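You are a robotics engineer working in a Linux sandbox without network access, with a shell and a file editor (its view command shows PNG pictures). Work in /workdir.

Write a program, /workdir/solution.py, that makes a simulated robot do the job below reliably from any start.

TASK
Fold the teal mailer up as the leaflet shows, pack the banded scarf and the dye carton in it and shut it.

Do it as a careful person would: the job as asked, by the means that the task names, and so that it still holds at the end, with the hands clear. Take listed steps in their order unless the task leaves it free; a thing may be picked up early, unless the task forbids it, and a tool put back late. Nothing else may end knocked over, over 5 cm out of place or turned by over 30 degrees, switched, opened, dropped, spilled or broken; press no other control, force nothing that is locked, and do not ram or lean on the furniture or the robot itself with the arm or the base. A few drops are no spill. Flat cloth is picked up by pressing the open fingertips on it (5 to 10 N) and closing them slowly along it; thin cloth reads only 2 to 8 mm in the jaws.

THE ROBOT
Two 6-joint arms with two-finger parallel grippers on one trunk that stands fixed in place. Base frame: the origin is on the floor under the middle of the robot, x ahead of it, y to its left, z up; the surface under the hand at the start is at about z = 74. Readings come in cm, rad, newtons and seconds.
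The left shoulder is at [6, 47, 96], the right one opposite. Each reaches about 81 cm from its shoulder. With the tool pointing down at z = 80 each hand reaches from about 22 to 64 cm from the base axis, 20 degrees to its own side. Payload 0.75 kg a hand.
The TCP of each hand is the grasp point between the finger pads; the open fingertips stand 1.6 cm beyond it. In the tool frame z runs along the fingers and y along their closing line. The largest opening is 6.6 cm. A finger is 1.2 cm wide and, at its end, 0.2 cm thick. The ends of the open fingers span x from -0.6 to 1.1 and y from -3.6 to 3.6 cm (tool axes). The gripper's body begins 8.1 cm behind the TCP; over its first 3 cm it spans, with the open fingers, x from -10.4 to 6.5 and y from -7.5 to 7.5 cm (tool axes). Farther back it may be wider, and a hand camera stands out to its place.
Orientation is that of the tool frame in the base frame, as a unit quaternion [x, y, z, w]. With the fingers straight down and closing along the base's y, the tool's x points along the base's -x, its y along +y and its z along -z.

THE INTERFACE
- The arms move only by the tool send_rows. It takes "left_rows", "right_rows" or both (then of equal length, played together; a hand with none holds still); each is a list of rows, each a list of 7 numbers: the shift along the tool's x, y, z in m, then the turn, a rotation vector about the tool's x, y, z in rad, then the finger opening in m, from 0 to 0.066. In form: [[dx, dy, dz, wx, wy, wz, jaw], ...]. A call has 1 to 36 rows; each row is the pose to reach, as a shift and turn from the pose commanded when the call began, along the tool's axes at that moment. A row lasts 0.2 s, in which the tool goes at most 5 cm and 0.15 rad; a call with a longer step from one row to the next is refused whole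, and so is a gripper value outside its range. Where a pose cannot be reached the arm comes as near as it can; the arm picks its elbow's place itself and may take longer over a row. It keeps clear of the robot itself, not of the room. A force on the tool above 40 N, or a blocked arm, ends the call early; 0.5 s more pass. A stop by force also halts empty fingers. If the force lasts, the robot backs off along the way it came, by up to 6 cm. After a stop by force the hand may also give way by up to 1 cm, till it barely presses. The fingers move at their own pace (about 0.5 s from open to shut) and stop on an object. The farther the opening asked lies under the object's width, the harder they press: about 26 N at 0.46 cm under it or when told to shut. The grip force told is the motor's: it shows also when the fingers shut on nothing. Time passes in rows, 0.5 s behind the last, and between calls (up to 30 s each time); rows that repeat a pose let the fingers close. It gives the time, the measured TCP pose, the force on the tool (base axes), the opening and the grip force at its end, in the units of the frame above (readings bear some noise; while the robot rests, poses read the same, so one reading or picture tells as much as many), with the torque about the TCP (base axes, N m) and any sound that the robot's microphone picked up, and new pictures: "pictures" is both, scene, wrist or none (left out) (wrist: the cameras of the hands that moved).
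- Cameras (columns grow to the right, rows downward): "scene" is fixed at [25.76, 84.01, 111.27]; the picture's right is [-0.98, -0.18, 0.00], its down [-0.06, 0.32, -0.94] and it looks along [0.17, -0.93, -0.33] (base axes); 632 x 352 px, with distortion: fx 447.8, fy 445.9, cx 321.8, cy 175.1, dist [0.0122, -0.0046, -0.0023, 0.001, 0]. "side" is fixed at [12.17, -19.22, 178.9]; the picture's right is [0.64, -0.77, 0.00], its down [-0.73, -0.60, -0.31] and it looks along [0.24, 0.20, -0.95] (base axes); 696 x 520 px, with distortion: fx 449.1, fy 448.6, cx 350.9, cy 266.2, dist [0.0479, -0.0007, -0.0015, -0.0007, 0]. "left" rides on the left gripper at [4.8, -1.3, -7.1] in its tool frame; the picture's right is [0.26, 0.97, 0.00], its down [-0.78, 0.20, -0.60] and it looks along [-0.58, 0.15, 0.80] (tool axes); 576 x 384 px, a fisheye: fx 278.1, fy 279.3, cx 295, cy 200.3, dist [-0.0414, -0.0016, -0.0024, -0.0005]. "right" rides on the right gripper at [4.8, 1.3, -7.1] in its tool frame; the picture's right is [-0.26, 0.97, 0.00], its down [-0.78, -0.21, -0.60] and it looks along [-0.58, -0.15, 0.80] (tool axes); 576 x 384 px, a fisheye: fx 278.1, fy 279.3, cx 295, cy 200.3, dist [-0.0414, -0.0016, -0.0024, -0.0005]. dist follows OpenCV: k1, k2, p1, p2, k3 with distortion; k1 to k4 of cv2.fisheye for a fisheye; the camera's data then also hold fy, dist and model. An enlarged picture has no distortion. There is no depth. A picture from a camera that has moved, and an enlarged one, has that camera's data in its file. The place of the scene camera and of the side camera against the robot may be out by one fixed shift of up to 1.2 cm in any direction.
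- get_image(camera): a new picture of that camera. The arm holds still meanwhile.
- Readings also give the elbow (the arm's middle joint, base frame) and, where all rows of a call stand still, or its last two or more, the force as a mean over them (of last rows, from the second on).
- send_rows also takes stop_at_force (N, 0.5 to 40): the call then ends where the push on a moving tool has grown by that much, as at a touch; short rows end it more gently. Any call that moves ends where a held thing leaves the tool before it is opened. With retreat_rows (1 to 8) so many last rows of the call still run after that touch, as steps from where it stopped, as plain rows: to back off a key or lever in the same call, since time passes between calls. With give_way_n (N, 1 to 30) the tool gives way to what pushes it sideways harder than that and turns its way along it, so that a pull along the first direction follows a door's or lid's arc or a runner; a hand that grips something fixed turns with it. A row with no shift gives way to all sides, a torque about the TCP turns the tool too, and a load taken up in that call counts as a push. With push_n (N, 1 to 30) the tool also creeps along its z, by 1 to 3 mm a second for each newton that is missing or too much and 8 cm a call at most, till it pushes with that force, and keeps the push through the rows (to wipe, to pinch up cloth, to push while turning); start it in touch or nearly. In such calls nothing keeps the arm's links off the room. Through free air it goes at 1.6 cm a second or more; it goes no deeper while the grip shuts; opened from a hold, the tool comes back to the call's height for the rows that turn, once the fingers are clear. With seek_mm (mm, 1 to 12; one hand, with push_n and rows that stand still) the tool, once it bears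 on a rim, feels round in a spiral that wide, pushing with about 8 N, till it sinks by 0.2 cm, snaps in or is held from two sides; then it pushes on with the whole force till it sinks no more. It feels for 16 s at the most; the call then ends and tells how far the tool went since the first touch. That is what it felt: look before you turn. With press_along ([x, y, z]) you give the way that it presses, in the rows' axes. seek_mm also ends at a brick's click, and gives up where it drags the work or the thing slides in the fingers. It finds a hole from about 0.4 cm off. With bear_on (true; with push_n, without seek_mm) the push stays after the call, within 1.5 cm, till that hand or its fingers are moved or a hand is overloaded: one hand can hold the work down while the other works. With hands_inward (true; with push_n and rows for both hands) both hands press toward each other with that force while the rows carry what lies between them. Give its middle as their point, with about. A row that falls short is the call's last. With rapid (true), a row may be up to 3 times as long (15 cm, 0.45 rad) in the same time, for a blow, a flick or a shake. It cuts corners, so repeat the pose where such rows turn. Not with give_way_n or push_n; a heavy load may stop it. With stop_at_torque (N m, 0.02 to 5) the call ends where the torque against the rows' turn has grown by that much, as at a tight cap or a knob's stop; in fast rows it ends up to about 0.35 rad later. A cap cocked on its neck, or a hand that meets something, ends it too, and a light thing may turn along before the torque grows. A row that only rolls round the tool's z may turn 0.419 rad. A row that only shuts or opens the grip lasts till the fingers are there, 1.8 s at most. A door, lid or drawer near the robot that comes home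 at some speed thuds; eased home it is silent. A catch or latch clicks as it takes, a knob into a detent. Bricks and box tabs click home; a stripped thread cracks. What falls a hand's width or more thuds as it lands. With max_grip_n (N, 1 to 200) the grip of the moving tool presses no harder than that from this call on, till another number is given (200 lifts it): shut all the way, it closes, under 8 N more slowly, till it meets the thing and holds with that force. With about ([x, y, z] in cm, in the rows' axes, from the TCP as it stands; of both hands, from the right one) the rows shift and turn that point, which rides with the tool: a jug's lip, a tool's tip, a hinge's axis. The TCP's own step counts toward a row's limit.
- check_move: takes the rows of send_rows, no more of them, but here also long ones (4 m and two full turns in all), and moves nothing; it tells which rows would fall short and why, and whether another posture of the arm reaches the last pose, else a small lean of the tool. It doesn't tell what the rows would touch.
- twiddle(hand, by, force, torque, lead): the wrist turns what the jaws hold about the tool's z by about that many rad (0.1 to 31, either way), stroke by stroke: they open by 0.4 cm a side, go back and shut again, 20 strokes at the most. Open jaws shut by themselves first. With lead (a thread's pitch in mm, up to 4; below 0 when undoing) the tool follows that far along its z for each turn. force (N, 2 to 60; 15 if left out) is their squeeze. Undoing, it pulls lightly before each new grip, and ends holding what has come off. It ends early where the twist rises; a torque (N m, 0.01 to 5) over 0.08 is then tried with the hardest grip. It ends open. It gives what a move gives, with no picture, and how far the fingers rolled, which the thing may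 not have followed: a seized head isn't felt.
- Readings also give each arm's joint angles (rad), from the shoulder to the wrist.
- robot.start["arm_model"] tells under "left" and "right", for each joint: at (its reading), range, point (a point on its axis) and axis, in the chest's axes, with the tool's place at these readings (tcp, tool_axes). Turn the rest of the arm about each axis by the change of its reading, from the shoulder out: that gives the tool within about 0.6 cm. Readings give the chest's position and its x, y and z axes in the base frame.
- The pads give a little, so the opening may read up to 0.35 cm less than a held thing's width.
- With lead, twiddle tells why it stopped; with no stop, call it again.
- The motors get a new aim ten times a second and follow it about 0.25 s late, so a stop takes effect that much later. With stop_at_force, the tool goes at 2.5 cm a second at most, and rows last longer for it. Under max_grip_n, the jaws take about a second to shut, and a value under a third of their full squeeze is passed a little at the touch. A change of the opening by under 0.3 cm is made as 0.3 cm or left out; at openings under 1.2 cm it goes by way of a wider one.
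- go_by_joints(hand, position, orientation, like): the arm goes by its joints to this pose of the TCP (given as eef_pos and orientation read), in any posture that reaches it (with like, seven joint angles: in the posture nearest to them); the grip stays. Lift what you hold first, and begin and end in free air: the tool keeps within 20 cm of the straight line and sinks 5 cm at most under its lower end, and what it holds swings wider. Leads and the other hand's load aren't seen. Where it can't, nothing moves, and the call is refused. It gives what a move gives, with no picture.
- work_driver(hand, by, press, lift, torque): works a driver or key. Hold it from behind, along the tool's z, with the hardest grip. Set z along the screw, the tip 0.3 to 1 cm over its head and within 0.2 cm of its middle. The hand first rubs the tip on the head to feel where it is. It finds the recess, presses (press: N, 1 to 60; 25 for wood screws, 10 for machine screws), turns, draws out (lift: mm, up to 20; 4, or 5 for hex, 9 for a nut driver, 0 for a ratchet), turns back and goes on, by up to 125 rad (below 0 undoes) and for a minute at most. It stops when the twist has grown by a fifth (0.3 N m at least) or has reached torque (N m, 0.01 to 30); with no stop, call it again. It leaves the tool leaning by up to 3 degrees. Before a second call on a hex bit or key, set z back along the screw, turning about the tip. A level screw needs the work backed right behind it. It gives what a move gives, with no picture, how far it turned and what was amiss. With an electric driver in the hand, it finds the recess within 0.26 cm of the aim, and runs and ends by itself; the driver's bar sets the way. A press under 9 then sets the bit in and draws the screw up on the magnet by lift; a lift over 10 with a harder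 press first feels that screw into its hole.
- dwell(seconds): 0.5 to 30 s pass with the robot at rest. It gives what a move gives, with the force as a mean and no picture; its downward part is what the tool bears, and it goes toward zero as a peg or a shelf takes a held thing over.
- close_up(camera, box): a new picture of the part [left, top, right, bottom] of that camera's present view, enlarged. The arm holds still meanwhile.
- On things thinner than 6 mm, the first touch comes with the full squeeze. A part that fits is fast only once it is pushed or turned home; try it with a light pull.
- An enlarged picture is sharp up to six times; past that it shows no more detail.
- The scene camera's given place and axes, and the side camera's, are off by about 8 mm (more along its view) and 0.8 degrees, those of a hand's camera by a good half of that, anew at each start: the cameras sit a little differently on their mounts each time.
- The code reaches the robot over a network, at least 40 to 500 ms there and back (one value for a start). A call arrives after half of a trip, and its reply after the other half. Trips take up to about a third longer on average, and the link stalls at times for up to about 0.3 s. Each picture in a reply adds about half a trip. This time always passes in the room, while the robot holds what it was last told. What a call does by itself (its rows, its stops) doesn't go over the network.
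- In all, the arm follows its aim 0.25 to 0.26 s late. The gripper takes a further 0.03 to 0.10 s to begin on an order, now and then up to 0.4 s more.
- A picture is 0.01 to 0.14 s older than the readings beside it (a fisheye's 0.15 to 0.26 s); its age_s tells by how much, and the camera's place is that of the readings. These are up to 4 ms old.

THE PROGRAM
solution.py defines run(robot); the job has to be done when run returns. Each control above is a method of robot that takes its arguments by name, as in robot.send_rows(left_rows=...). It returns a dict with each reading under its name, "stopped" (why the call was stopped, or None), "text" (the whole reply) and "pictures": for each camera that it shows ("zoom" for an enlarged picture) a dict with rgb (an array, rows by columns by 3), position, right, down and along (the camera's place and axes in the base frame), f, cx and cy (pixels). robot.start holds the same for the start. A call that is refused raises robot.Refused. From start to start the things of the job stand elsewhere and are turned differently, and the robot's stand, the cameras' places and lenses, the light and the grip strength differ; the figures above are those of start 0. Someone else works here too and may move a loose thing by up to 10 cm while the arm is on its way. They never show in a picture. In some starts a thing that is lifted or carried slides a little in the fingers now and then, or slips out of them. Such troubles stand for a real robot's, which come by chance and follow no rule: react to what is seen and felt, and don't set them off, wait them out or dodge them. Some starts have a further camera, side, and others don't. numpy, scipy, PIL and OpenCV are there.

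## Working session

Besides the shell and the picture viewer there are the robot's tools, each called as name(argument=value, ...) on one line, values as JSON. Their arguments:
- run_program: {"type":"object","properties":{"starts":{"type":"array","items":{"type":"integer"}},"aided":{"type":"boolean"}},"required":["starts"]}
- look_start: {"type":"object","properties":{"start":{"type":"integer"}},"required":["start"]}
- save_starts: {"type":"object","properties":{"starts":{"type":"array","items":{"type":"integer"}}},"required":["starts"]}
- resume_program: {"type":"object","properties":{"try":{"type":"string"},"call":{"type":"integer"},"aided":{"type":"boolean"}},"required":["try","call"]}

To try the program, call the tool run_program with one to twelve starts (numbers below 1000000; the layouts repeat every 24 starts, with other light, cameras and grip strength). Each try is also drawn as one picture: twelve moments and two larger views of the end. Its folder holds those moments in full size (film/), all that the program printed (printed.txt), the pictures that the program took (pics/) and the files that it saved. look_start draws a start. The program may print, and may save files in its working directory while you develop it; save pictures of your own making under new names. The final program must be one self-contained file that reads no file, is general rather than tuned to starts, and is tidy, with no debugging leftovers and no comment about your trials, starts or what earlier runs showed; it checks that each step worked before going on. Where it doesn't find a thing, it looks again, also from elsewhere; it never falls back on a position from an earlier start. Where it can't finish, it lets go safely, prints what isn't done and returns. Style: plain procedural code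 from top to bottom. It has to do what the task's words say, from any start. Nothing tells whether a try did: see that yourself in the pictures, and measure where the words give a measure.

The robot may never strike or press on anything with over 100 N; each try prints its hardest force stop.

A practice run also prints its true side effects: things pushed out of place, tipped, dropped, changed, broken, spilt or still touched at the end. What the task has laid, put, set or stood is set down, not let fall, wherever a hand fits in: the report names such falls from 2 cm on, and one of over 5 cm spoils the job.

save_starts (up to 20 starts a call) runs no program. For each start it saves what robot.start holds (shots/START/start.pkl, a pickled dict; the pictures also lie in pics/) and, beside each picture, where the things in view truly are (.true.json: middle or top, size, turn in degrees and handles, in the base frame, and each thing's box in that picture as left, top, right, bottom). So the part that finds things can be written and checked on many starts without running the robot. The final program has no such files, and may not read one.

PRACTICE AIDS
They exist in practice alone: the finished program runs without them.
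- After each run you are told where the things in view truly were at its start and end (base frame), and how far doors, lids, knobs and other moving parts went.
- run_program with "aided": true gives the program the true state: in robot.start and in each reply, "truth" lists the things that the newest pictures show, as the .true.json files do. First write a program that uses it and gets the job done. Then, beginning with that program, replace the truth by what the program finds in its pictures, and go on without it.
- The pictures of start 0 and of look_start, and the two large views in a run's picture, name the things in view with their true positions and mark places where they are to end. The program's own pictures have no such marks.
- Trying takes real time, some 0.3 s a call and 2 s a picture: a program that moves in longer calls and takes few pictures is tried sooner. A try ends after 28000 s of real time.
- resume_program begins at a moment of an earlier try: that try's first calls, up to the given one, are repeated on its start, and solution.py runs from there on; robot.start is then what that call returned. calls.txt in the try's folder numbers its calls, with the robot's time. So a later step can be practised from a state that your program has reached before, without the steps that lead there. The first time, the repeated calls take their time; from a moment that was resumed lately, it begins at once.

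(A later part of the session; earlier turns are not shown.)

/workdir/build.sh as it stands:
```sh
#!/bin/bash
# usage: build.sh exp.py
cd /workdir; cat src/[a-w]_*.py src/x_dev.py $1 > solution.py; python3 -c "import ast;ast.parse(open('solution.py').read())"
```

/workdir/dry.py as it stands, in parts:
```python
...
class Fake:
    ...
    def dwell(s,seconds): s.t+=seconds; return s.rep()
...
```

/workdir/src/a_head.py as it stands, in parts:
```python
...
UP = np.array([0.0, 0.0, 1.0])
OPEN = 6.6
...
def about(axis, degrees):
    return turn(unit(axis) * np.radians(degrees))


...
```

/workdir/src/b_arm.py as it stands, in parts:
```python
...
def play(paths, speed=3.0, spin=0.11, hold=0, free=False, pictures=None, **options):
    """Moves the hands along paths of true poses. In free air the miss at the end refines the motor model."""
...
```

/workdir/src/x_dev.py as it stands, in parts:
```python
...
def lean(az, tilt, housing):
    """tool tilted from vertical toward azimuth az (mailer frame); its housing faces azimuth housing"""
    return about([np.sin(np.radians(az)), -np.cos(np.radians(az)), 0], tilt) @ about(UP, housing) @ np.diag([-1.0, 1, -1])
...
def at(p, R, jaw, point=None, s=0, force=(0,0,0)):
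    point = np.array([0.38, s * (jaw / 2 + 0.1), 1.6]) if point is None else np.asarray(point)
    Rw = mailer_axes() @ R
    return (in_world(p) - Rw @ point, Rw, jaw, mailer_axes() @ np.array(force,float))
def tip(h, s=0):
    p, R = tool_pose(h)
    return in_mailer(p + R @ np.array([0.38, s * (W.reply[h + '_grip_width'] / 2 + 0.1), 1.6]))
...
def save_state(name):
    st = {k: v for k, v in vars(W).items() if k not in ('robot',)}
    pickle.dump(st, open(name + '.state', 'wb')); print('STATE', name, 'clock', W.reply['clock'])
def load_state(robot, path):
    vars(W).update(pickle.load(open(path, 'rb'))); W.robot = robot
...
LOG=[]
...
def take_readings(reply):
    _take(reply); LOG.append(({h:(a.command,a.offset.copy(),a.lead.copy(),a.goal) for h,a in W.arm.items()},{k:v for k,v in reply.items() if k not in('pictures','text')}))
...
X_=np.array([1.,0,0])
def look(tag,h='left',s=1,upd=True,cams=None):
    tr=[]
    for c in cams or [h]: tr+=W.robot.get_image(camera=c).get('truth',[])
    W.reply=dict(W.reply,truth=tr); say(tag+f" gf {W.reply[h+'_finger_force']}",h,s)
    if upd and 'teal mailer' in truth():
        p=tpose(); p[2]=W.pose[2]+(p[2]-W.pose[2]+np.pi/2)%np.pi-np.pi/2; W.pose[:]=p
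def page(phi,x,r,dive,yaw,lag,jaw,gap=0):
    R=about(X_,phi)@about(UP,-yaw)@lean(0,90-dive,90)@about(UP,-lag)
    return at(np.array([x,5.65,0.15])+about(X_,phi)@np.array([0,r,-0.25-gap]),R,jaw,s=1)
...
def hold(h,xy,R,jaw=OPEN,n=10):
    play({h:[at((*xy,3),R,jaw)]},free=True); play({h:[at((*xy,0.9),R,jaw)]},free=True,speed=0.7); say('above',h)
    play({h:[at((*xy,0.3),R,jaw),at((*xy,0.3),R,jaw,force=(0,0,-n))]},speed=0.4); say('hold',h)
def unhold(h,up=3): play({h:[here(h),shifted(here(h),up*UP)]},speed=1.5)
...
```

```bash
cd /workdir && cat src/x_dev.py exp/e14.py chk.py d2.py
```

```text
import pickle, json, time
np.set_printoptions(precision=2, suppress=True, linewidth=200)
def frame(along, closing):
    z = unit(along); y = unit(np.asarray(closing, float) - z * (z @ np.asarray(closing, float)))
    return np.array([np.cross(y, z), y, z]).T
def lean(az, tilt, housing):
    """tool tilted from vertical toward azimuth az (mailer frame); its housing faces azimuth housing"""
    return about([np.sin(np.radians(az)), -np.cos(np.radians(az)), 0], tilt) @ about(UP, housing) @ np.diag([-1.0, 1, -1])
def mir(h, az): return az if h == 'left' else 180 - az
def at(p, R, jaw, point=None, s=0, force=(0,0,0)):
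    point = np.array([0.38, s * (jaw / 2 + 0.1), 1.6]) if point is None else np.asarray(point)
    Rw = mailer_axes() @ R
    return (in_world(p) - Rw @ point, Rw, jaw, mailer_axes() @ np.array(force,float))
def tip(h, s=0):
    p, R = tool_pose(h)
    return in_mailer(p + R @ np.array([0.38, s * (W.reply[h + '_grip_width'] / 2 + 0.1), 1.6]))
def truth(r=None):
    r = r or W.reply
    return {t['name'].replace('teal mailer ', ''): t for t in r.get('truth', [])}
def tpose(r=None):
    T = truth(r); m = T['teal mailer']; a = np.radians(m['yaw'])
    for n, sg in (('back wall', 1), ('front wall', -1)):
        if n in T:
            d = (np.array(T[n]['pivot']) - m['centre']) * sg; b = np.arctan2(d[1], d[0]) - np.pi / 2
            a = a + np.pi * np.round((b - a) / np.pi); break
    if 'left outer wall' in T and 'right outer wall' in T:
        d = np.array(T['right outer wall']['pivot']) - T['left outer wall']['pivot']; a = np.arctan2(d[1], d[0])
    return np.array([m['centre'][0], m['centre'][1], a])
def short(n): return ''.join(w[0] for w in n.split()) if ' ' in n else n
def tstr(r=None):
    T = truth(r)
    s = ' '.join(f"{short(n)}={t['now']:.0f}" for n, t in sorted(T.items()) if 'now' in t and abs(t['now']) > 0.5)
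    if 'teal mailer' in T:
        m = T['teal mailer']; s += f" | M {in_mailer(m['centre'])} yaw {(m['yaw']-np.degrees(W.pose[2])+90)%180-90:.0f} tilt {m.get('tilt')}"
    return s
def say(tag, h=None, s=0):
    o = f"[{W.reply['clock']:.0f}] {tag}"
    for hh in ([h] if h else HANDS): o += f" {hh[0]}:tip {tip(hh, s)} F {mailer_axes().T @ np.array(W.reply[hh + '_force'])} g {W.reply[hh+'_grip_width']}"
    print(o, tstr(), ('STOP ' + W.reply['stopped'][:90]) if W.reply['stopped'] else '', W.reply.get('sound', '') )
def zoom(name, P, rad, cam='scene'):
    c = camera_of(W.cams[cam]); P = in_world(P); u = project(c, P); s = rad * c['f'] / np.linalg.norm(P - c['position']); H, Wd = c['rgb'].shape[:2]
    r = W.robot.close_up(camera=cam, box=[float(max(0, u[0] - s * Wd / H)), float(max(0, u[1] - s)), float(min(Wd, u[0] + s * Wd / H)), float(min(H, u[1] + s))])
    cv2.imwrite('z_' + name + '.png', r['pictures']['zoom']['rgb'][:, :, ::-1]); return r
def save_state(name):
    st = {k: v for k, v in vars(W).items() if k not in ('robot',)}
    pickle.dump(st, open(name + '.state', 'wb')); print('STATE', name, 'clock', W.reply['clock'])
def load_state(robot, path):
    vars(W).update(pickle.load(open(path, 'rb'))); W.robot = robot
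def dev_begin(robot):
    W.robot = robot; W.reply = robot.start; W.cams = robot.start['pictures']
    W.pose = tpose(robot.start)
    for h in HANDS:
        arm = W.arm[h] = make_arm(robot.start, h)
        m = fit_mount(robot.start, h); arm.mount = m[:2]; print(h, 'mount', m[0], m[2])
    for h in HANDS:
        p = [36.0, -SIDE[h] * 22.0, 96.0]
        take_readings(robot.go_by_joints(hand=h, position=p, orientation=[0, 1, 0, 0]))
        W.arm[h].command = W.arm[h].goal = (np.array(p), np.diag([-1.0, 1, -1]))
def dev_calibrate(views):
    from scipy.optimize import least_squares
    data = {h: [] for h in HANDS}
    for v in views:
        r = play({h: [at(*v[h], OPEN)] for h in v}, hold=2, free=True, pictures='wrist')
        for h in v:
            arm = W.arm[h]; c0 = hand_camera(h, r['pictures'][h])
            c, n, info = max((fit_flat(nudged(c0, np.r_[0, 0, 0, np.random.randn(3) * 0.04 * (k > 0)]), W.pose) for k in range(4 if len(data[h]) < 2 else 1)), key=lambda o: o[1])
            pe = c['position'] - c['R'] @ arm.mount[1].T @ arm.mount[0]
            if n: print(h, n, 'pred err', pe - tool_pose(h)[0], 'track err', tool_pose(h)[0] - arm.goal[0], 'lead', (arm.lead*1000).round().ravel())
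            if n > 120: data[h].append((arm.q.copy(), np.zeros(6), pe, c['R'] @ arm.mount[1].T))
            def f(x):
                o = []
                for q, sl, p, R in data[h]:
                    p1, R1 = forward(arm, q + sl + x)[:2]; o.append(np.r_[p1 - p, turn_of(R1 @ R.T) * 10])
                return np.r_[np.ravel(o), x * 3]
            arm.offset = least_squares(f, arm.offset).x
    print({h: np.degrees(W.arm[h].offset) for h in HANDS})
    return data

def std_cal():
    V=[((14,2,14),30,5,90),((10,-2,9),-20,25,40),((14,2,8),90,25,30),((11,-3,10),-60,20,-20),((13,-2,7),-20,30,70),((13,2,7),30,10,10),((14,0,6),100,20,80)]
    return dev_calibrate([{h:((SIDE[h]*p[0],p[1],p[2]), lean(mir(h,az),t,mir(h,ho))) for h in HANDS} for p,az,t,ho in V])
LOG=[]
_take=take_readings
def take_readings(reply):
    _take(reply); LOG.append(({h:(a.command,a.offset.copy(),a.lead.copy(),a.goal) for h,a in W.arm.items()},{k:v for k,v in reply.items() if k not in('pictures','text')}))
def peek(tag,h=None,s=0,cam='scene'):
    r=W.robot.get_image(camera=cam); W.reply=dict(W.reply,truth=r.get('truth',[])); say(tag,h,s)
def hold_down_(h,force):
    arm=W.arm[h]; d=arm.command[1].T@(-UP)
    take_readings(W.robot.send_rows(**{h+'_rows':[[0,0,0,0,0,0,arm.jaw/100]]*5},push_n=force,press_along=d.tolist(),bear_on=True))
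def low_finger(R): return -1 if R[2,1]>0 else 1
X_=np.array([1.,0,0])
def look(tag,h='left',s=1,upd=True,cams=None):
    tr=[]
    for c in cams or [h]: tr+=W.robot.get_image(camera=c).get('truth',[])
    W.reply=dict(W.reply,truth=tr); say(tag+f" gf {W.reply[h+'_finger_force']}",h,s)
    if upd and 'teal mailer' in truth():
        p=tpose(); p[2]=W.pose[2]+(p[2]-W.pose[2]+np.pi/2)%np.pi-np.pi/2; W.pose[:]=p
def page(phi,x,r,dive,yaw,lag,jaw,gap=0):
    R=about(X_,phi)@about(UP,-yaw)@lean(0,90-dive,90)@about(UP,-lag)
    return at(np.array([x,5.65,0.15])+about(X_,phi)@np.array([0,r,-0.25-gap]),R,jaw,s=1)
def shifted(pose,d): return (pose[0]+np.asarray(d,float),*pose[1:])
def here(h,jaw=None): a=W.arm[h]; return (*a.goal,a.jaw if jaw is None else jaw,np.zeros(3))
def hold(h,xy,R,jaw=OPEN,n=10):
    play({h:[at((*xy,3),R,jaw)]},free=True); play({h:[at((*xy,0.9),R,jaw)]},free=True,speed=0.7); say('above',h)
    play({h:[at((*xy,0.3),R,jaw),at((*xy,0.3),R,jaw,force=(0,0,-n))]},speed=0.4); say('hold',h)
def unhold(h,up=3): play({h:[here(h),shifted(here(h),up*UP)]},speed=1.5)
def edge_lift(h,c,out,r,R,top=40,push=5,gap=0.7,dwell=0,j=6.0):
    s=low_finger(R); c=np.array([*c,0.]); out=np.array([*out,0.])
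    def P(a,rr,dz=0,f=0,fz=0):
        u=np.cos(np.radians(a))*out+np.sin(np.radians(a))*UP
        return at(c+rr*u+dz*UP,R,j,point=[0.38,s*j/2,1.6],force=-f*u-fz*UP)
    play({h:[P(0,r+gap,3)]},free=True); play({h:[P(0,r+gap,0.8)]},free=True,speed=0.7); say('above',h,s)
    play({h:[P(0,r+gap),P(0,r+gap,fz=4)]},speed=0.4); say('down',h,s)
    play({h:[P(0,r-0.1,fz=4,f=push)]},speed=0.2); say(f"bite gf {W.reply[h+'_finger_force']}",h,s)
    play({h:[P(0,r-0.1,f=push)]+[P(a,r-0.1,f=push) for a in range(5,top+1,5)]},speed=0.5,hold=dwell); look(f'{top}',h,s,upd=False)
    play({h:[P(top,r+0.3),P(top-4,r+1.2)]},speed=1); look('rel',h,s)
def run(robot):
  try:
    dev_begin(robot); std_cal(); save_state('cal')
    h='left'
    play({h:[at((-14,18,5),lean(0,12,90),OPEN,s=1)]},free=True)
    hold('right',(5.5,-2.5),lean(152,25,152)); look('held',cams=['right'])
    edge_lift(h,(-8.22,18.2),(-1,0),5.3,lean(0,12,90),top=30,push=4)
    save_state('a')
    play({h:[page(0,-15.2,12.5,33,0,0,OPEN,-1.8)]},free=True)
    play({h:[page(0,-14.6,12.5,33,0,0,OPEN,-0.7)]},free=True,speed=0.6)
    def dn(p,n): return (*p[:3],-n*UP)
    play({h:[dn(page(0,-14.6,12.5,33,0,0,OPEN,-0.22),1.5),dn(page(0,-12,12.5,33,0,0,OPEN,-0.22),1.5),page(0,-8.8,12,33,0,0,OPEN,-0.4)]},speed=0.7); look('root',upd=False)
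    P=[(10,-7.3,11.5,25,5,0),(25,-7,10,10,10,0),(45,-7,8.5,0,15,0),(70,-7,7,-8,15,5),(100,-7,5.6,-16,15,20)]
    for k,p in enumerate(P):
        play({h:[page(*p,OPEN)]},speed=1.5)
        if k%2==0: look(str(p[0]),upd=False,cams=['scene'])
    robot.dwell(seconds=1.5)
    play({h:[page(55,-7,5.5,-4,15,0,OPEN,0.5)]},speed=1.5); look('back',cams=['scene'])
    unhold('right'); hold('right',(19,0),lean(160,18,160))
    P=[(100,-7,5.5,-16,15,20),(120,-7,5.3,-25,15,35),(147,-7,5.2,-35,15,50)]
    for k,p in enumerate(P):
        play({h:[page(*p,OPEN)]},speed=1.5)
    look(str(p[0]),upd=False,cams=['scene'])
    robot.dwell(seconds=5)
    play({h:[page(*p,OPEN) for p in P[1::-1]]+[page(85,-7,5.5,-5,15,10,OPEN,2.5)]},speed=1.5); look('back',upd=False,cams=['scene'])
    play({h:[page(85,-17,7,-5,15,10,OPEN,2.5)]},speed=2); look('out',cams=['left','scene'])
    save_state('end')
  finally: pickle.dump((robot.start,LOG),open('log.pkl','wb'))
"""offline clearance + IK checker"""
import numpy as np, cv2, pickle, types, glob
from scipy.spatial import cKDTree
def load(extra=''):
    S=types.ModuleType('S'); exec(''.join(open(f).read() for f in sorted(glob.glob('/workdir/src/*.py')))+extra,S.__dict__); return S
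def loft(secs,step=0.45):
    P=[]
    for (z0,*a),(z1,*b) in zip(secs,secs[1:]):
        for t in np.linspace(0,1,int(abs(z1-z0)/step)+2):
            x0,x1,y0,y1=np.array(a)*(1-t)+np.array(b)*t; z=z0+(z1-z0)*t
            xs=np.linspace(x0,x1,int((x1-x0)/step)+2); ys=np.linspace(y0,y1,int((y1-y0)/step)+2)
            P+=[(x,y,z) for i,x in enumerate(xs) for j,y in enumerate(ys) if t in(0,1) or i in(0,len(xs)-1) or j in(0,len(ys)-1)]
    return np.array(P)
FING=loft([(1.6,-0.11,0.87,0,0.21),(-2.3,-1.5,1.66,0.38,1.87),(-3.6,-2.0,2.9,0.5,2.3),(-4.9,-2.5,2.9,0.6,2.4),(-5.4,-1.9,2.0,0.65,2.3),(-8.1,-1.9,2.0,0.9,2.2)],0.35)
BODY={'rail':loft([(-8.1,-2.4,3.2,-7.3,7.3),(-10,-2.4,3.2,-7.3,7.3)],0.6),'motor':loft([(-10,-2.8,2.5,-2.2,2.2),(-21,-2.8,2.5,-2.5,2.5)],0.8),
 'housing':loft([(-9.0,-10.2,-7,-2.6,2.6),(-11,-10.4,-4.5,-2.6,2.6),(-13.5,-7,-2.8,-2.6,2.6)],0.7),'cam':loft([(-6.4,4.6,6.5,-2.3,2.3),(-8.6,3.2,6.5,-2.3,2.3)],0.6)}
def parts(p,R,jaw,f=None):
    d={k:v@R.T+p for k,v in BODY.items()}
    for s in (1,-1): d['f+' if s>0 else 'f-']=((FING+[0,jaw/2,0])*[1,s,1])@R.T+p
    return d
_SDF={}
def sdf(S,name):
    if name not in _SDF:
        m=np.zeros((1000,1000),'u1'); cv2.fillPoly(m,[np.round((np.array(S.PANELS[name][3])+50)*10).astype('i4')],1)
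        _SDF[name]=(cv2.distanceTransform(1-m,cv2.DIST_L2,0)-cv2.distanceTransform(m,cv2.DIST_L2,0))/10
    return _SDF[name]
def panel_dist(S,pts,name,fr):
    R,t=fr[name]; q=(pts-t)@R; ij=np.clip(np.round((q[:,:2]+50)*10).astype(int),0,999); d=sdf(S,name)[ij[:,1],ij[:,0]]; h=np.abs(q[:,2]-0.15)-0.15
    return np.where((d<0)&(h<0),np.maximum(d,h),np.hypot(np.maximum(d,0),np.maximum(h,0))).min()
def report(S,pose,angle,other=None,lim=0.8,flim=0.25):
    P=parts(*pose); fr=S.panel_frames(angle); out=[]
    for k,v in P.items():
        m=S.in_mailer(v); L=flim if k[0]=='f' else lim
        if m[:,2].min()<L and k[0]!='f': out.append(f'{k}/table {m[:,2].min():.1f}')
        b=np.hypot(np.maximum(v[:,0]-18,0),np.maximum(v[:,2]-83,0)).min()
        if b<2.5: out.append(f'{k}/bench {b:.1f}')
        for n in S.PANELS:
            d=panel_dist(S,m,n,fr)
            if d<L: out.append(f'{k}/{S.short(n)} {d:.1f}')
    if other is not None:
        d=cKDTree(np.vstack(list(parts(*other).values()))).query(np.vstack(list(P.values()))[::3])[0].min()
        if d<4: out.append(f'HAND {d:.1f}')
    return ', '.join(out)
def draw(S,poses,angle,views=((0,89),(200,25),(-90,0),(180,0)),sc=7,size=(330,260),centre=(0,3,5)):
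    fr=S.panel_frames(angle); ims=[]
    for az,el in views:
        az,el=np.radians([az if el<89 else -90,el]); e=np.array([np.cos(az)*np.cos(el),np.sin(az)*np.cos(el),np.sin(el)]); r=S.unit(np.cross([0,0,1],e)); u=np.cross(e,r)
        pr=lambda X:np.round(np.c_[size[0]/2+sc*(X-centre)@r,size[1]/2-sc*(X-centre)@u]).astype('i4')
        im=np.full((size[1],size[0],3),255,'u1')
        for pose in poses:
            for k,v in parts(*pose).items(): cv2.polylines(im,[cv2.convexHull(pr(S.in_mailer(v)))],True,(0,0,200) if k[0]=='f' else (90,90,90))
        for n,(R,t) in fr.items():
            o=np.array(S.PANELS[n][3]); cv2.polylines(im,[pr(np.c_[o,np.full(len(o),0.15)]@R.T+t)],True,(150,130,0))
        ims.append(im)
    return np.hstack(ims)
def setup(S,start=7,pose=(34,17,-90)):
    st=pickle.load(open(f'/workdir/shots/{start}/start.pkl','rb'))
    for h in S.HANDS: S.W.arm[h]=S.make_arm(st,h); S.W.arm[h].q=S.inverse(S.W.arm[h],np.array([36,-S.SIDE[h]*22,96.]),np.diag([-1.,1,-1]),S.W.arm[h].q)[0]; S.W.arm[h].goal=S.tool_pose(h)
    S.W.pose=np.array([pose[0],pose[1],np.radians(pose[2])])
def walk(S,h,items,other=None,quiet=False):
    arm=S.W.arm[h]
    for tag,pose,angle in items:
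        m5=9;dq=0;em=0
        for p,R,j,_ in S.densify(arm,[pose],2,0.1):
            q,e=S.inverse(arm,p,R,arm.q); dq=max(dq,abs(q-arm.q).max()); m5=min(m5,abs(q[4])); arm.q=q; em=max(em,e)
        arm.goal=pose[:2]; arm.jaw=pose[2]
        print(f'{h[0]} {tag:8s}',np.degrees(q).round().astype(int),f'q5>{np.degrees(m5):.0f} dq {np.degrees(dq):.0f}',f'MISS {em:.1f}' if em>0.05 else '',report(S,pose,angle,other))
from chk import *
S=load(); A=S.about; X=np.array([1.,0,0])
for pose in ((34,18,-90),(34,8,-90)):
    setup(S,7,pose); print(pose)
    H=S.at((5.5,-2.5,0.3),S.lean(152,25,152),6.6)
    walk(S,'right',[('hold',H,{}),('hold',H,{'back':100})])
    it=[('lift',S.at((-13.9,18.2,0),S.lean(0,12,90),6.6,s=1),{})]
    for p in [(0,-15,12,33,0,0),(0,-8.8,12,33,0,0),(10,-7.3,11.5,25,5,0),(25,-7,10,10,10,0),(45,-7,8.5,0,15,0),(70,-7,7,-8,15,5),(100,-7,6,-16,15,20)]:
        it.append((str(p[0]),S.page(*p,6.6),{'back':p[0],'left wing':5}))
    walk(S,'left',it,H)
    H=S.at((19,0,0.3),S.lean(160,18,160),6.6)
    walk(S,'right',[('hold',H,{'back':b}) for b in (60,120,147)])
    walk(S,'left',[(str(p[0]),S.page(*p,6.6),{'back':p[0]}) for p in [(120,-7,5.5,-25,15,35),(147,-7,5.3,-35,15,50)]],H)
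```

```bash
cd /workdir && cat runs/023_start7/printed.txt | tail -40; cat runs/023_start7/calls.txt | cut -c1-110 | tail -50; ls runs/023_start7 runs/023_start7/pics | head -80; ls pics
```

```text
left mount [ 4.79 -1.18 -7.  ] 1.0
right mount [ 5.02  1.62 -7.52] 0.9861111111111112
left 397 pred err [-0.05  0.25  0.14] track err [-0.13  0.08 -0.24] lead [ -3. -45. -12.  -1.  -4.  -3.   3.  -7.   1.   4.   4.   4.]
right 379 pred err [-0.01  0.47 -0.01] track err [-0.05 -0.12 -0.24] lead [ -3. -45. -14.  -1.  -4.  -4.   4.  -5.   3.   4.   5.   3.]
left 408 pred err [ 0.01 -0.01  0.13] track err [0.08 0.1  0.04] lead [ -1. -45. -12.  -1.  -4.   0.   3.  -6.  -0.   1.   5.   4.]
right 415 pred err [-0.06  0.07 -0.11] track err [ 0.05 -0.03  0.14] lead [ -3. -45. -14.  -1.  -4.  -6.   4.  -5.   3.   6.   5.   3.]
left 415 pred err [-0.1  -0.1   0.03] track err [ 0.02 -0.06  0.17] lead [ -1. -45. -12.  -2.  -4.   0.   3.  -3.  -0.   1.   5.   4.]
right 353 pred err [ 0.05  0.06 -0.03] track err [-0.08 -0.25 -0.05] lead [ -3. -45. -14.  -2.  -4.  -6.   4.  -4.   1.   6.   3.   4.]
left 379 pred err [-0.06  0.02  0.01] track err [-0.05  0.05 -0.02] lead [ -1. -45. -13.  -2.  -4.  -2.   3.  -3.  -0.   2.   5.   4.]
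right 421 pred err [-0.08 -0.05 -0.04] track err [ 0.07  0.05 -0.  ] lead [ -3. -45. -15.  -2.  -4.  -5.   4.  -3.   1.   7.   5.   4.]
left 517 pred err [ 0.01  0.04 -0.03] track err [ 0.05 -0.02  0.1 ] lead [ -2. -43. -13.  -2.  -4.  -2.   3.  -3.   1.   5.   5.   2.]
right 490 pred err [ 0.02 -0.03 -0.04] track err [ 0.03  0.09 -0.07] lead [ -3. -46. -15.  -2.  -2.  -5.   4.  -3.   1.   5.   5.   5.]
left 457 pred err [-0.01 -0.09 -0.01] track err [ 0.16 -0.1   0.22] lead [ -2. -42. -13.  -3.  -5.   0.   3.  -3.   1.   5.   5.   2.]
right 439 pred err [-0.04 -0.03 -0.06] track err [-0.08 -0.01 -0.16] lead [ -3. -46. -14.  -3.  -3.  -3.   4.  -5.   1.   5.   5.   5.]
left 251 pred err [ 0.09 -0.02  0.1 ] track err [-0.1  -0.01 -0.09] lead [ -2. -42. -13.  -2.  -5.   0.   2.  -4.   1.   5.   4.  -0.]
right 258 pred err [ 0.04 -0.02 -0.06] track err [-0.15 -0.   -0.03] lead [ -3. -46. -16.  -3.  -3.  -3.   3.  -4.   1.   5.   5.   3.]
{'left': array([-1.36,  0.05, -0.46,  2.76,  1.52, -6.55]), 'right': array([ 1.22,  0.21, -0.16, -2.51, -1.02,  2.47])}
STATE cal clock 27.1
[34] above r:tip [ 5.37 -2.35  1.  ] F [ 7.56 -6.18  5.4 ] g 6.6  | M [0.  0.  0.1] yaw -0 tilt 0  
[35] hold r:tip [ 5.32 -2.25  0.63] F [-0.65  0.65 23.5 ] g 6.6  | M [0.  0.  0.1] yaw -0 tilt 0  
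[35] held gf 0.1 l:tip [-14.01  18.01   5.01] F [-4.46 -8.59  1.4 ] g 6.6  | M [0.  0.  0.1] yaw -0 tilt 0  
[39] above l:tip [-14.38  18.16   0.62] F [1.43 3.21 3.6 ] g 6.01  | M [0.  0.  0.1] yaw 0 tilt 0  
[40] down l:tip [-14.4   18.14   0.06] F [-0.08  1.71 16.5 ] g 5.95  | M [0.  0.  0.1] yaw 0 tilt 0  
[42] bite gf 3.4 l:tip [-14.01  18.16   0.06] F [-15.67 -14.84  14.4 ] g 6.11  | M [0.  0.  0.1] yaw 0 tilt 0  
[44] 30 gf 3.6 l:tip [-13.53  18.32   1.89] F [-8.12 -0.03 -6.2 ] g 6.11 llw=19 | M [0.01 0.1  0.1 ] yaw 0 tilt 0  
[45] rel gf 0.0 l:tip [-14.18  18.12   2.6 ] F [ 8.34 14.55 -4.9 ] g 6.01 llw=3 | M [0.01 0.1  0.1 ] yaw 0 tilt 0  
STATE a clock 45.4
[52] root gf 0.0 l:tip [-9.15 17.83  0.2 ] F [-5.69 -9.63  4.4 ] g 6.6 bw=5 llw=16 lid=1 | M [0.  0.  0.1] yaw 0 tilt 0  
[54] 10 gf 0.0 l:tip [-7.65 17.01  1.46] F [  2.23  11.87 -10.4 ] g 6.6 bw=8 llw=18 lid=3 | M [0.  0.  0.1] yaw 0 tilt 0  
[57] 45 gf 0.1 l:tip [-7.32 12.35  5.83] F [ 3.56 13.59 -9.6 ] g 6.6 bw=41 llw=6 lid=5 | M [-0.11 -0.09  0.2 ] yaw 0 tilt 0  
[60] 100 gf 0.1 l:tip [-7.13  5.82  6.2 ] F [ 0.86 10.87 -6.2 ] g 6.6 bw=93 llw=6 lid=1 | M [-0.11 -0.09  0.1 ] yaw 0 tilt 0  
[64] back gf 0.0 l:tip [-7.02  9.42  4.28] F [-2.66 -7.93  6.  ] g 6.6 bw=50 llw=6 | M [-0.11 -0.09  0.1 ] yaw 0 tilt 0  
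[69] above r:tip [19.26 -0.03  0.8 ] F [ 1.23 -1.    5.  ] g 6.6 bw=48 llw=6 | M [ 0.08 -0.21  0.1 ] yaw 1 tilt 0  
[71] hold r:tip [19.17  0.07  0.48] F [ 3.54 -0.97 27.5 ] g 6.6 bw=48 llw=6 | M [-0.02 -0.2   0.2 ] yaw 1 tilt 0  
[75] 147 gf 0.4 l:tip [-7.12  3.2   4.53] F [-2.33 13.01  0.5 ] g 6.6 bw=106 llw=10 lid=-6 riw=1 rwt=-1 | M [-0.19 -1.19  0.2 ] yaw 4 tilt 0  
[83] back gf 0.1 l:tip [-7.05  8.75  5.53] F [-1.56 -6.1   6.2 ] g 6.6 bw=56 llw=6 lid=-1 riw=1 rwt=-1 | M [-0.2  -1.39  0.2 ] yaw 5 tilt 0  
[86] out gf 0.0 l:tip [-17.06   8.87   6.72] F [ 2.07  7.47 -9.1 ] g 6.6 llw=6 lid=-1 riw=1 rlw=-1 rwt=-1 | M [-0.2  -1.39  0.2 ] yaw 5 tilt 0  
STATE end clock 85.5
2 2.5 s go_by_joints
3 5.0 s send_rows
4 8.5 s send_rows
5 11.5 s send_rows
6 15.0 s send_rows
7 19.4 s send_rows
8 23.1 s send_rows
9 27.1 s send_rows
10 29.5 s send_rows
11 32.2 s send_rows
12 33.5 s send_rows
13 35.4 s send_rows
14 35.6 s get_image
15 37.1 s send_rows
16 38.6 s send_rows
17 40.0 s send_rows
18 41.5 s send_rows
19 43.8 s send_rows
20 44.0 s get_image
21 45.4 s send_rows
22 45.5 s get_image
23 48.4 s send_rows
24 49.7 s send_rows
25 52.4 s send_rows
26 52.6 s get_image
27 54.1 s send_rows
28 54.2 s get_image
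29 55.8 s send_rows
30 57.3 s send_rows
31 57.5 s get_image
32 59.0 s send_rows
33 60.3 s send_rows
34 60.5 s get_image
35 62.8 s dwell
36 64.2 s send_rows
37 64.4 s get_image
38 66.4 s send_rows
39 68.1 s send_rows
40 69.4 s send_rows
41 71.2 s send_rows
42 72.8 s send_rows
43 73.8 s send_rows
44 75.1 s send_rows
45 75.3 s get_image
46 81.1 s dwell
47 83.4 s send_rows
48 83.5 s get_image
49 85.5 s send_rows
50 85.7 s get_image
51 86.0 s get_image
runs/023_start7:
a.state
cal.state
calls.txt
end.state
film
film.png
log.pkl
pics
printed.txt
solution.py

runs/023_start7/pics:
000_left.json
000_left.png
000_right.json
000_right.png
000_scene.json
000_scene.png
000_side.json
000_side.png
003_left.json
003_left.png
003_right.json
003_right.png
005_left.json
005_left.png
005_right.json
005_right.png
006_left.json
006_left.png
006_right.json
006_right.png
008_left.json
008_left.png
008_right.json
008_right.png
009_left.json
009_left.png
009_right.json
009_right.png
011_left.json
011_left.png
011_right.json
011_right.png
012_left.json
012_left.png
012_right.json
012_right.png
019_right.json
019_right.png
027_left.json
027_left.png
029_left.json
029_left.png
034_left.json
034_left.png
036_scene.json
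036_scene.png
039_scene.json
039_scene.png
042_scene.json
042_scene.png
045_scene.json
045_scene.png
054_scene.json
054_scene.png
058_scene.json
058_scene.png
060_left.json
060_left.png
061_scene.json
061_scene.png
all_scene.png
all_side.png
an1.png
blank_all.png
grip.png
leaf_all.png
rect0.png
t.png
```

View /workdir/start0/pics/000_side.png

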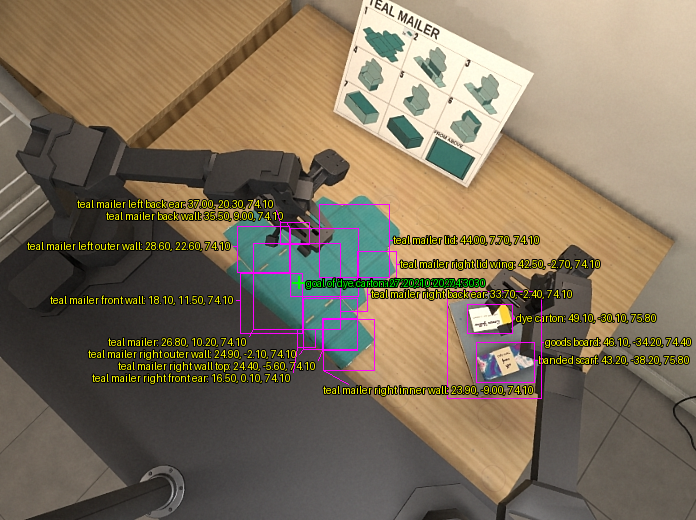

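```bash
cd /workdir && cat map0.py && python3 map0.py
```

```text
from lib0 import *
from model import *
ims=[]
for i in range(24):
    s=pickle.load(open(f'shots/{i}/start.pkl','rb')); c=camera(s['pictures']['side'])
    S=3; xs=np.arange(95,5,-1/S); ys=np.arange(55,-55,-1/S); Y,X=np.meshgrid(ys,xs)
    u=project(c,np.stack([X,Y,X*0+74],-1)).astype('f4'); im=cv2.remap(c['rgb'][:,:,::-1].copy(),u[...,0],u[...,1],cv2.INTER_LINEAR)
    for x in (20,40,60,70,80): cv2.line(im,(0,(95-x)*S),(999,(95-x)*S),(0,0,255) if x in(20,60) else (255,0,0))
    cv2.line(im,(55*S,0),(55*S,999),(255,0,0)); cv2.putText(im,str(i),(5,20),0,0.7,(0,255,255),2)
    ims.append(im)
cv2.imwrite('pics/t.png',grid(ims,6))
```

View /workdir/pics/t.png

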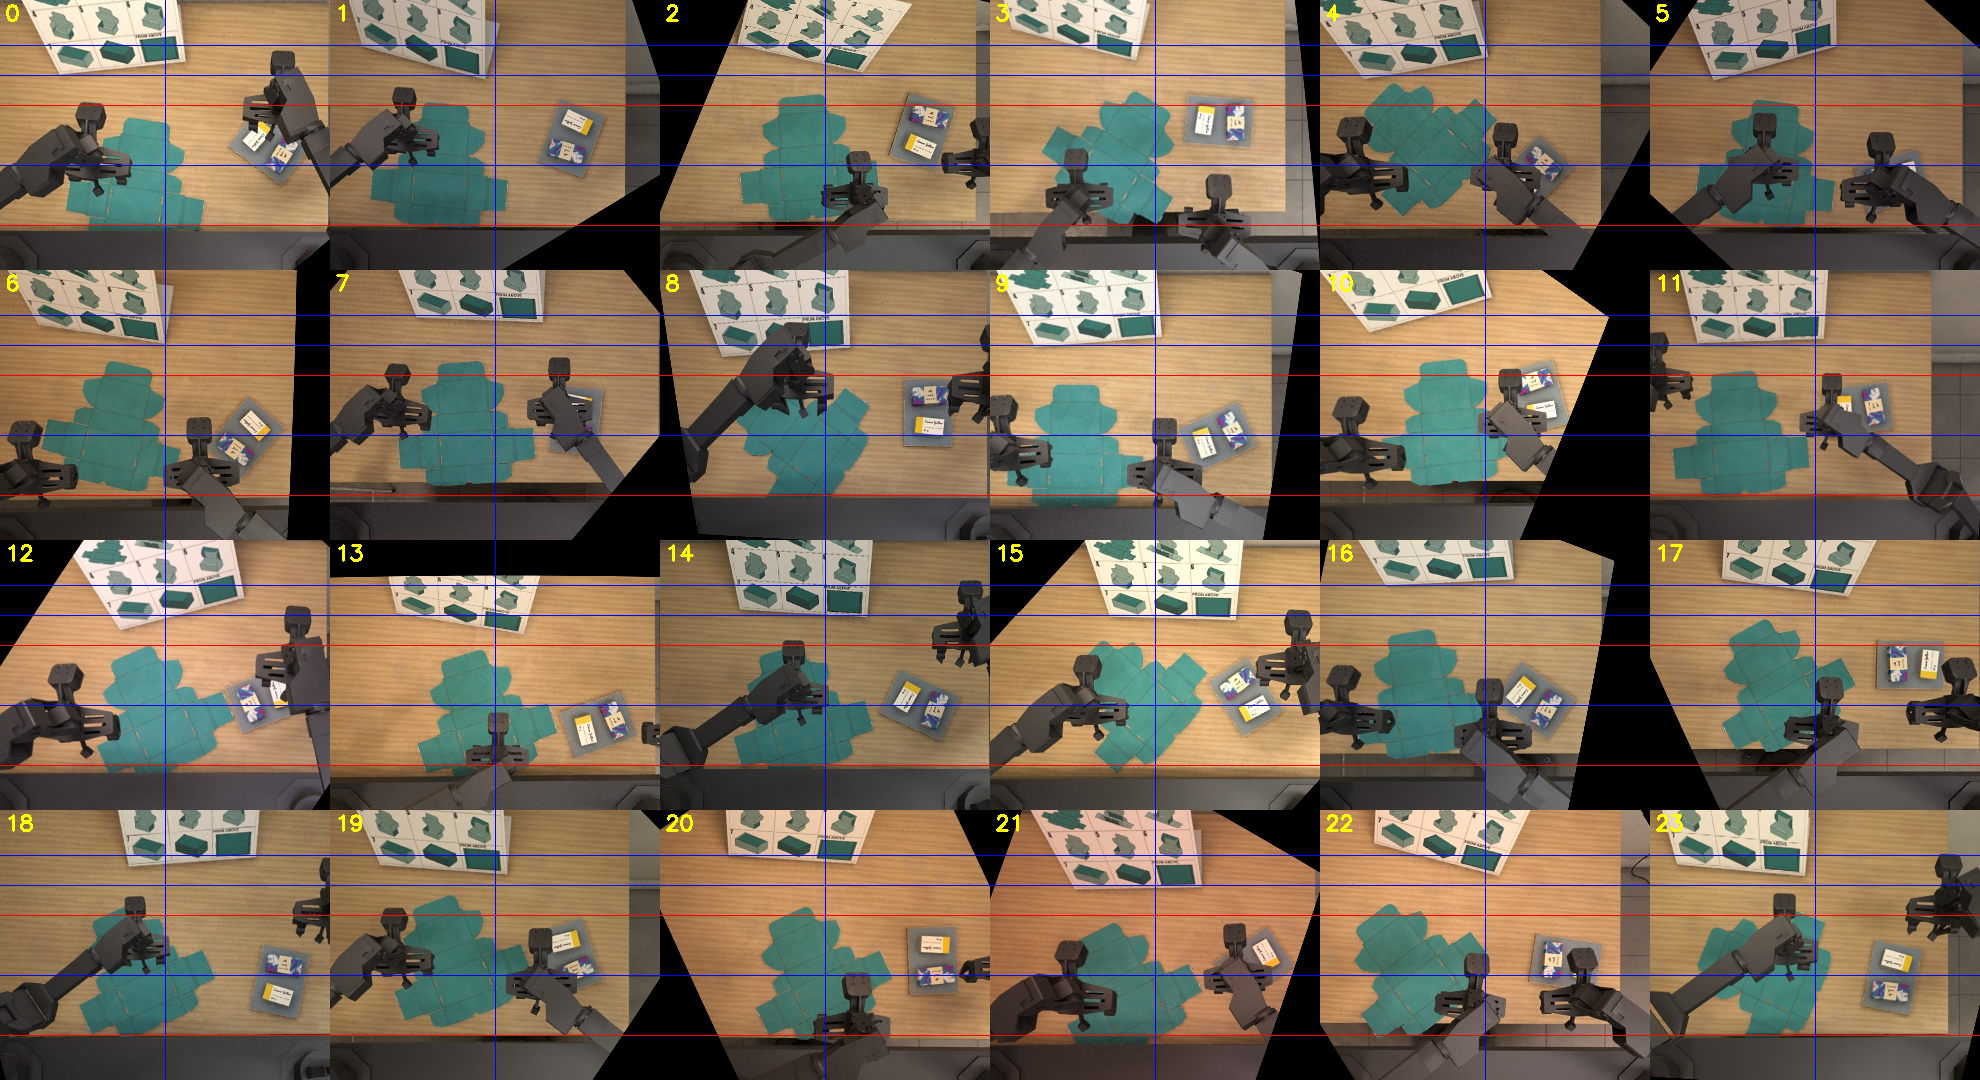

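```bash
cd /workdir && python3 - <<'E'
s=open('src/x_dev.py').read()
s=s.replace("""def page(phi,x,r,dive,yaw,lag,jaw,gap=0):
    R=about(X_,phi)@about(UP,-yaw)@lean(0,90-dive,90)@about(UP,-lag)
    return at(np.array([x,5.65,0.15])+about(X_,phi)@np.array([0,r,-0.25-gap]),R,jaw,s=1)""","""def page(phi,x,r,dive,yaw,lag,jaw,gap=0,N=0,T=0):
    R=about(X_,phi)@about(UP,-yaw)@lean(0,90-dive,90)@about(UP,-lag)
    return at(np.array([x,5.65,0.15])+about(X_,phi)@np.array([0,r,-0.25-gap]),R,jaw,s=1,force=about(X_,phi)@np.array([0,-T,N]))""")
open('src/x_dev.py','w').write(s)
E
cat > exp/e15.py <<'E'
def run(robot):
  try:
    load_state(robot,'/workdir/runs/023_start7/a.state'); take_readings(robot.start)
    h='left'; J=6.0
    play({h:[page(0,-15.2,12.5,33,0,0,OPEN,-1.8)]},free=True)
    play({h:[page(0,-14.6,12.5,33,0,0,OPEN,-0.7)]},free=True,speed=0.6)
    def dn(p,n): return (*p[:3],-n*UP)
    play({h:[dn(page(0,-14.6,12.5,33,0,0,OPEN,-0.22),1.5),dn(page(0,-12,12.5,33,0,0,OPEN,-0.22),1.5),page(0,-8.8,12,33,0,0,OPEN,-0.4)]},speed=0.7)
    P=[(10,-7.3,11.5,25,5,0),(25,-7,10,10,10,0),(45,-7,8.5,0,15,0),(70,-7,7,-8,15,5),(100,-7,5.6,-16,15,20)]
    for k,p in enumerate(P):
        play({h:[page(*p,J)]},speed=1.5,hold=1)
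        if k>1: look(str(p[0]),upd=False,cams=['scene'])
    play({h:[page(55,-7,5.5,-4,15,0,J,0.5)]},speed=1.5); look('back',cams=['scene'])
    unhold('right'); hold('right',(19,0),lean(160,18,160),n=12); look('held',cams=['scene'])
    save_state('b')
    P=[(75,-7,5.5,-10,15,8,J,0,2,2),(100,-7,5.5,-16,15,20,J,0,4,4),(120,-7,5.4,-25,15,35,J,0,4.5,4.5),(135,-7,5.4,-30,15,43,J,0,5,4),(148,-7,5.4,-35,15,50,J,0,5,3.5)]
    for k,p in enumerate(P):
        play({h:[page(*p)]},speed=1.5,hold=1)
        look(str(p[0]),upd=False,cams=['scene']); print('   holder',tip('right'))
    robot.dwell(seconds=5); look('dwelt',upd=False,cams=['scene'])
    play({h:[page(*p[:7]) for p in P[3:0:-1]]+[page(85,-7,5.5,-5,15,10,J,2.5)]},speed=1.5); look('back',upd=False,cams=['scene'])
    play({h:[page(85,-17,7,-5,15,10,OPEN,2.5)]},speed=2); look('out',cams=['left','scene'])
    save_state('end')
  finally: pickle.dump((robot.start,LOG),open('log.pkl','wb'))
E
./build.sh exp/e15.py
```

```text
(no output)
```

resume_program(try="023_start7", call=22, aided=true)

```text
start 7: the program ran to its end; ended at 90 s after 35 calls; force stops 0; side effects: order box right dust is still touched; picture: runs/024_start7/film.png
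truly, at the start (base frame, cm): teal mailer middle [35.8, 9.8, 74.1], turned -86.0 degrees; banded scarf middle [40.0, -25.9, 75.8], turned 88.0 degrees; teal mailer inside top [36.2, 9.9, 74.3], turned -86.0 degrees; dye carton middle [49.9, -26.9, 75.8], turned 79.0 degrees; teal mailer left outer wall middle [34.9, 22.3, 74.1], turned to -0.0 degrees (shut 90.0, open 0.0); teal mailer left back ear middle [43.6, 21.9, 74.1], turned to 0.0 degrees (shut 90.0, open 0.0); teal mailer back wall middle [44.6, 10.5, 74.1], turned to -0.0 degrees (shut 90.0, open 0.0); teal mailer left wall top middle [34.6, 25.8, 74.1], turned to 0.0 degrees (shut 90.0, open 0.0); teal mailer left front ear middle [26.3, 20.6, 74.1], turned to -0.0 degrees (shut 90.0, open 0.0); teal mailer front wall middle [27.1, 9.2, 74.1], turned to 0.0 degrees (shut 90.0, open 0.0); teal mailer left inner wall middle [34.4, 29.2, 74.1], turned to 0.0 degrees (shut 90.0, open 0.0); teal mailer left lid wing middle [52.5, 21.6, 74.1], turned to 0.0 degrees (shut 90.0, open 0.0); teal mailer lid middle [53.2, 11.1, 74.1], turned to -0.0 degrees (shut 90.0, open 0.0); goods board middle [45.0, -26.4, 74.4], turned 84.0 degrees; teal mailer right back ear middle [45.3, -1.0, 74.1], turned to 0.0 degrees (shut 90.0, open 0.0); teal mailer right outer wall middle [36.7, -2.6, 74.1], turned to -0.0 degrees (shut 90.0, open 0.0)
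truly, at the end (base frame, cm): teal mailer middle [34.1, 9.7, 74.1], turned -80.0 degrees; banded scarf middle [40.0, -25.9, 75.8], turned 88.0 degrees; teal mailer inside top [34.5, 9.8, 74.3], turned -80.0 degrees; dye carton middle [49.9, -26.9, 75.8], turned 79.0 degrees; teal mailer right inner wall middle [37.4, -9.4, 74.1], turned to 0.7 degrees (shut 90.0, open 0.0); teal mailer right wall top middle [36.8, -6.1, 74.2], turned to -0.7 degrees (shut 90.0, open 0.0); teal mailer right outer wall middle [36.2, -2.6, 74.2], turned to 0.1 degrees (shut 90.0, open 0.0); teal mailer left back ear middle [36.6, 21.8, 76.9], turned to -1.4 degrees (shut 90.0, open 0.0); teal mailer right back ear middle [40.5, -0.9, 76.9], turned to -1.4 degrees (shut 90.0, open 0.0); teal mailer left lid wing middle [33.3, 20.2, 85.0], turned to -1.5 degrees (shut 90.0, open 0.0); teal mailer left inner wall middle [30.8, 28.8, 74.2], turned to -0.0 degrees (shut 90.0, open 0.0); teal mailer left wall top middle [31.4, 25.5, 74.2], turned to -0.0 degrees (shut 90.0, open 0.0); teal mailer right front ear middle [27.5, -3.1, 74.2], turned to 0.1 degrees (shut 90.0, open 0.0); teal mailer left outer wall middle [32.0, 22.0, 74.2], turned to 0.0 degrees (shut 90.0, open 0.0); teal mailer right lid wing middle [37.2, -0.4, 85.2], turned to -11.8 degrees (shut 90.0, open 0.0); goods board middle [45.0, -26.4, 74.4], turned 84.0 degrees
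truly, parts that move: teal mailer left outer wall turns from 90 (shut) to 0 (open) degrees: -0 at the start, -0 to 0.1 on the way, 0 at the end; teal mailer left back ear turns from 90 (shut) to 0 (open) degrees: 0 at the start, -1.4 to 0 on the way, -1.4 at the end; teal mailer back wall turns from 90 (shut) to 0 (open) degrees: -0 at the start, -0 to 135.4 on the way, 119.9 at the end; teal mailer left wall top turns from 90 (shut) to 0 (open) degrees: 0 at the start, 0 to 0 on the way, -0 at the end; teal mailer left front ear turns from 90 (shut) to 0 (open) degrees: -0 at the start, -0 to 0.1 on the way, 0.1 at the end; teal mailer front wall turns from 90 (shut) to 0 (open) degrees: 0 at the start, 0 to 0.1 on the way, 0.1 at the end; teal mailer left inner wall turns from 90 (shut) to 0 (open) degrees: 0 at the start, 0 to 0 on the way, -0 at the end; teal mailer left lid wing turns from 90 (shut) to 0 (open) degrees: 0 at the start, -9.7 to 18.9 on the way, -1.5 at the end
[58] 45 gf 1.2 l:tip [-7.4  12.25  5.78] F [ 1.69 12.71 -9.3 ] g 5.98 bw=42 llw=6 lid=5 | M [-0.11 -0.09  0.2 ] yaw 0 tilt 0  
[60] 70 gf 1.2 l:tip [-7.25  8.95  6.8 ] F [ 1.65 12.11 -8.2 ] g 5.98 bw=66 llw=6 lid=2 | M [-0.11 -0.09  0.1 ] yaw 0 tilt 0  
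[62] 100 gf 0.6 l:tip [-6.84  5.94  6.9 ] F [2.09 9.88 0.  ] g 5.95 bw=91 llw=6 lid=1 | M [-0.11 -0.09  0.1 ] yaw 0 tilt 0  
[63] back gf 0.3 l:tip [-6.97  9.46  4.28] F [-1.53 -7.51  5.6 ] g 5.95 bw=51 llw=6 | M [-0.11 -0.09  0.1 ] yaw 0 tilt 0  
[68] above r:tip [19.13 -0.07  0.88] F [ 0.69 -1.56  5.1 ] g 6.6 bw=44 llw=6 | M [ 0.15 -0.61  0.1 ] yaw 3 tilt 0  
[70] hold r:tip [19.14 -0.03  0.48] F [ 1.36 -3.31 30.5 ] g 6.6 bw=44 llw=6 | M [ 0.15 -0.61  0.2 ] yaw 3 tilt 0  
[70] held gf 0.1 l:tip [-6.75  9.74  4.33] F [-1.71 -6.69  4.4 ] g 5.92 bw=44 llw=6 | M [ 0.15 -0.61  0.2 ] yaw 3 tilt 0  
STATE b clock 70.4
[72] 75 gf 1.4 l:tip [-6.99  7.13  4.88] F [  4.51   9.94 -10.  ] g 5.98 bw=75 llw=6 riw=1 | M [-0.02 -0.2   0.2 ] yaw 0 tilt 0  
   holder [18.99 -0.23  0.48]
[74] 100 gf 2.3 l:tip [-7.25  4.87  4.88] F [ 3.88 13.13 -6.1 ] g 6.01 bw=98 llw=6 lid=-2 riw=1 | M [-0.07 -0.6   0.2 ] yaw 1 tilt 0  
   holder [18.92 -0.3   0.48]
[76] 120 gf 2.7 l:tip [-7.29  3.89  4.7 ] F [ 3.38 13.19 -1.  ] g 6.01 bw=104 llw=6 lid=-6 riw=1 rwt=-1 | M [-0.12 -0.99  0.2 ] yaw 2 tilt 0  
   holder [18.92 -0.3   0.48]
[77] 135 gf 2.7 l:tip [-7.21  3.09  4.36] F [ 2.03 13.66  1.4 ] g 6.01 bw=114 llw=6 lid=-9 riw=1 rwt=-1 | M [-0.12 -0.99  0.1 ] yaw 2 tilt 0  
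   holder [18.94 -0.33  0.47]
[79] 148 gf 2.9 l:tip [-7.07  2.02  3.46] F [ 3.16  9.59 -0.1 ] g 6.01 bw=135 lbe=-1 llw=-9 lid=-3 rbe=-1 riw=1 rlw=-13 rwt=-1 | M [-0.12 -0.99  0.2 ] yaw 2 tilt 0  
   holder [18.94 -0.33  0.47]
[79] dwelt gf 2.9 l:tip [-7.07  2.02  3.46] F [ 3.16  9.59 -0.1 ] g 6.01 bw=135 lbe=-1 llw=-10 lid=-3 rbe=-1 riw=1 rlw=-13 rwt=-1 | M [-0.12 -0.99  0.2 ] yaw 3 tilt 0  
[87] back gf 0.4 l:tip [-7.04  2.59  4.52] F [-0.34  1.35  0.5 ] g 5.95 bw=120 lbe=-1 llw=-2 lid=-1 rbe=-1 riw=1 rwt=-1 | M [-0.12 -0.99  0.2 ] yaw 3 tilt 0 STOP stopped in row 4 (left hand): the held thing left the tool; the commanded pose is now the  
[89] out gf 0.0 l:tip [-17.15   8.7    6.66] F [ 0.3  -6.78  5.5 ] g 6.6 lbe=-1 llw=-2 rbe=-1 riw=1 rlw=-12 rwt=-1 | M [-0.13 -1.09  0.1 ] yaw 3 tilt 0  
STATE end clock 89.2
```

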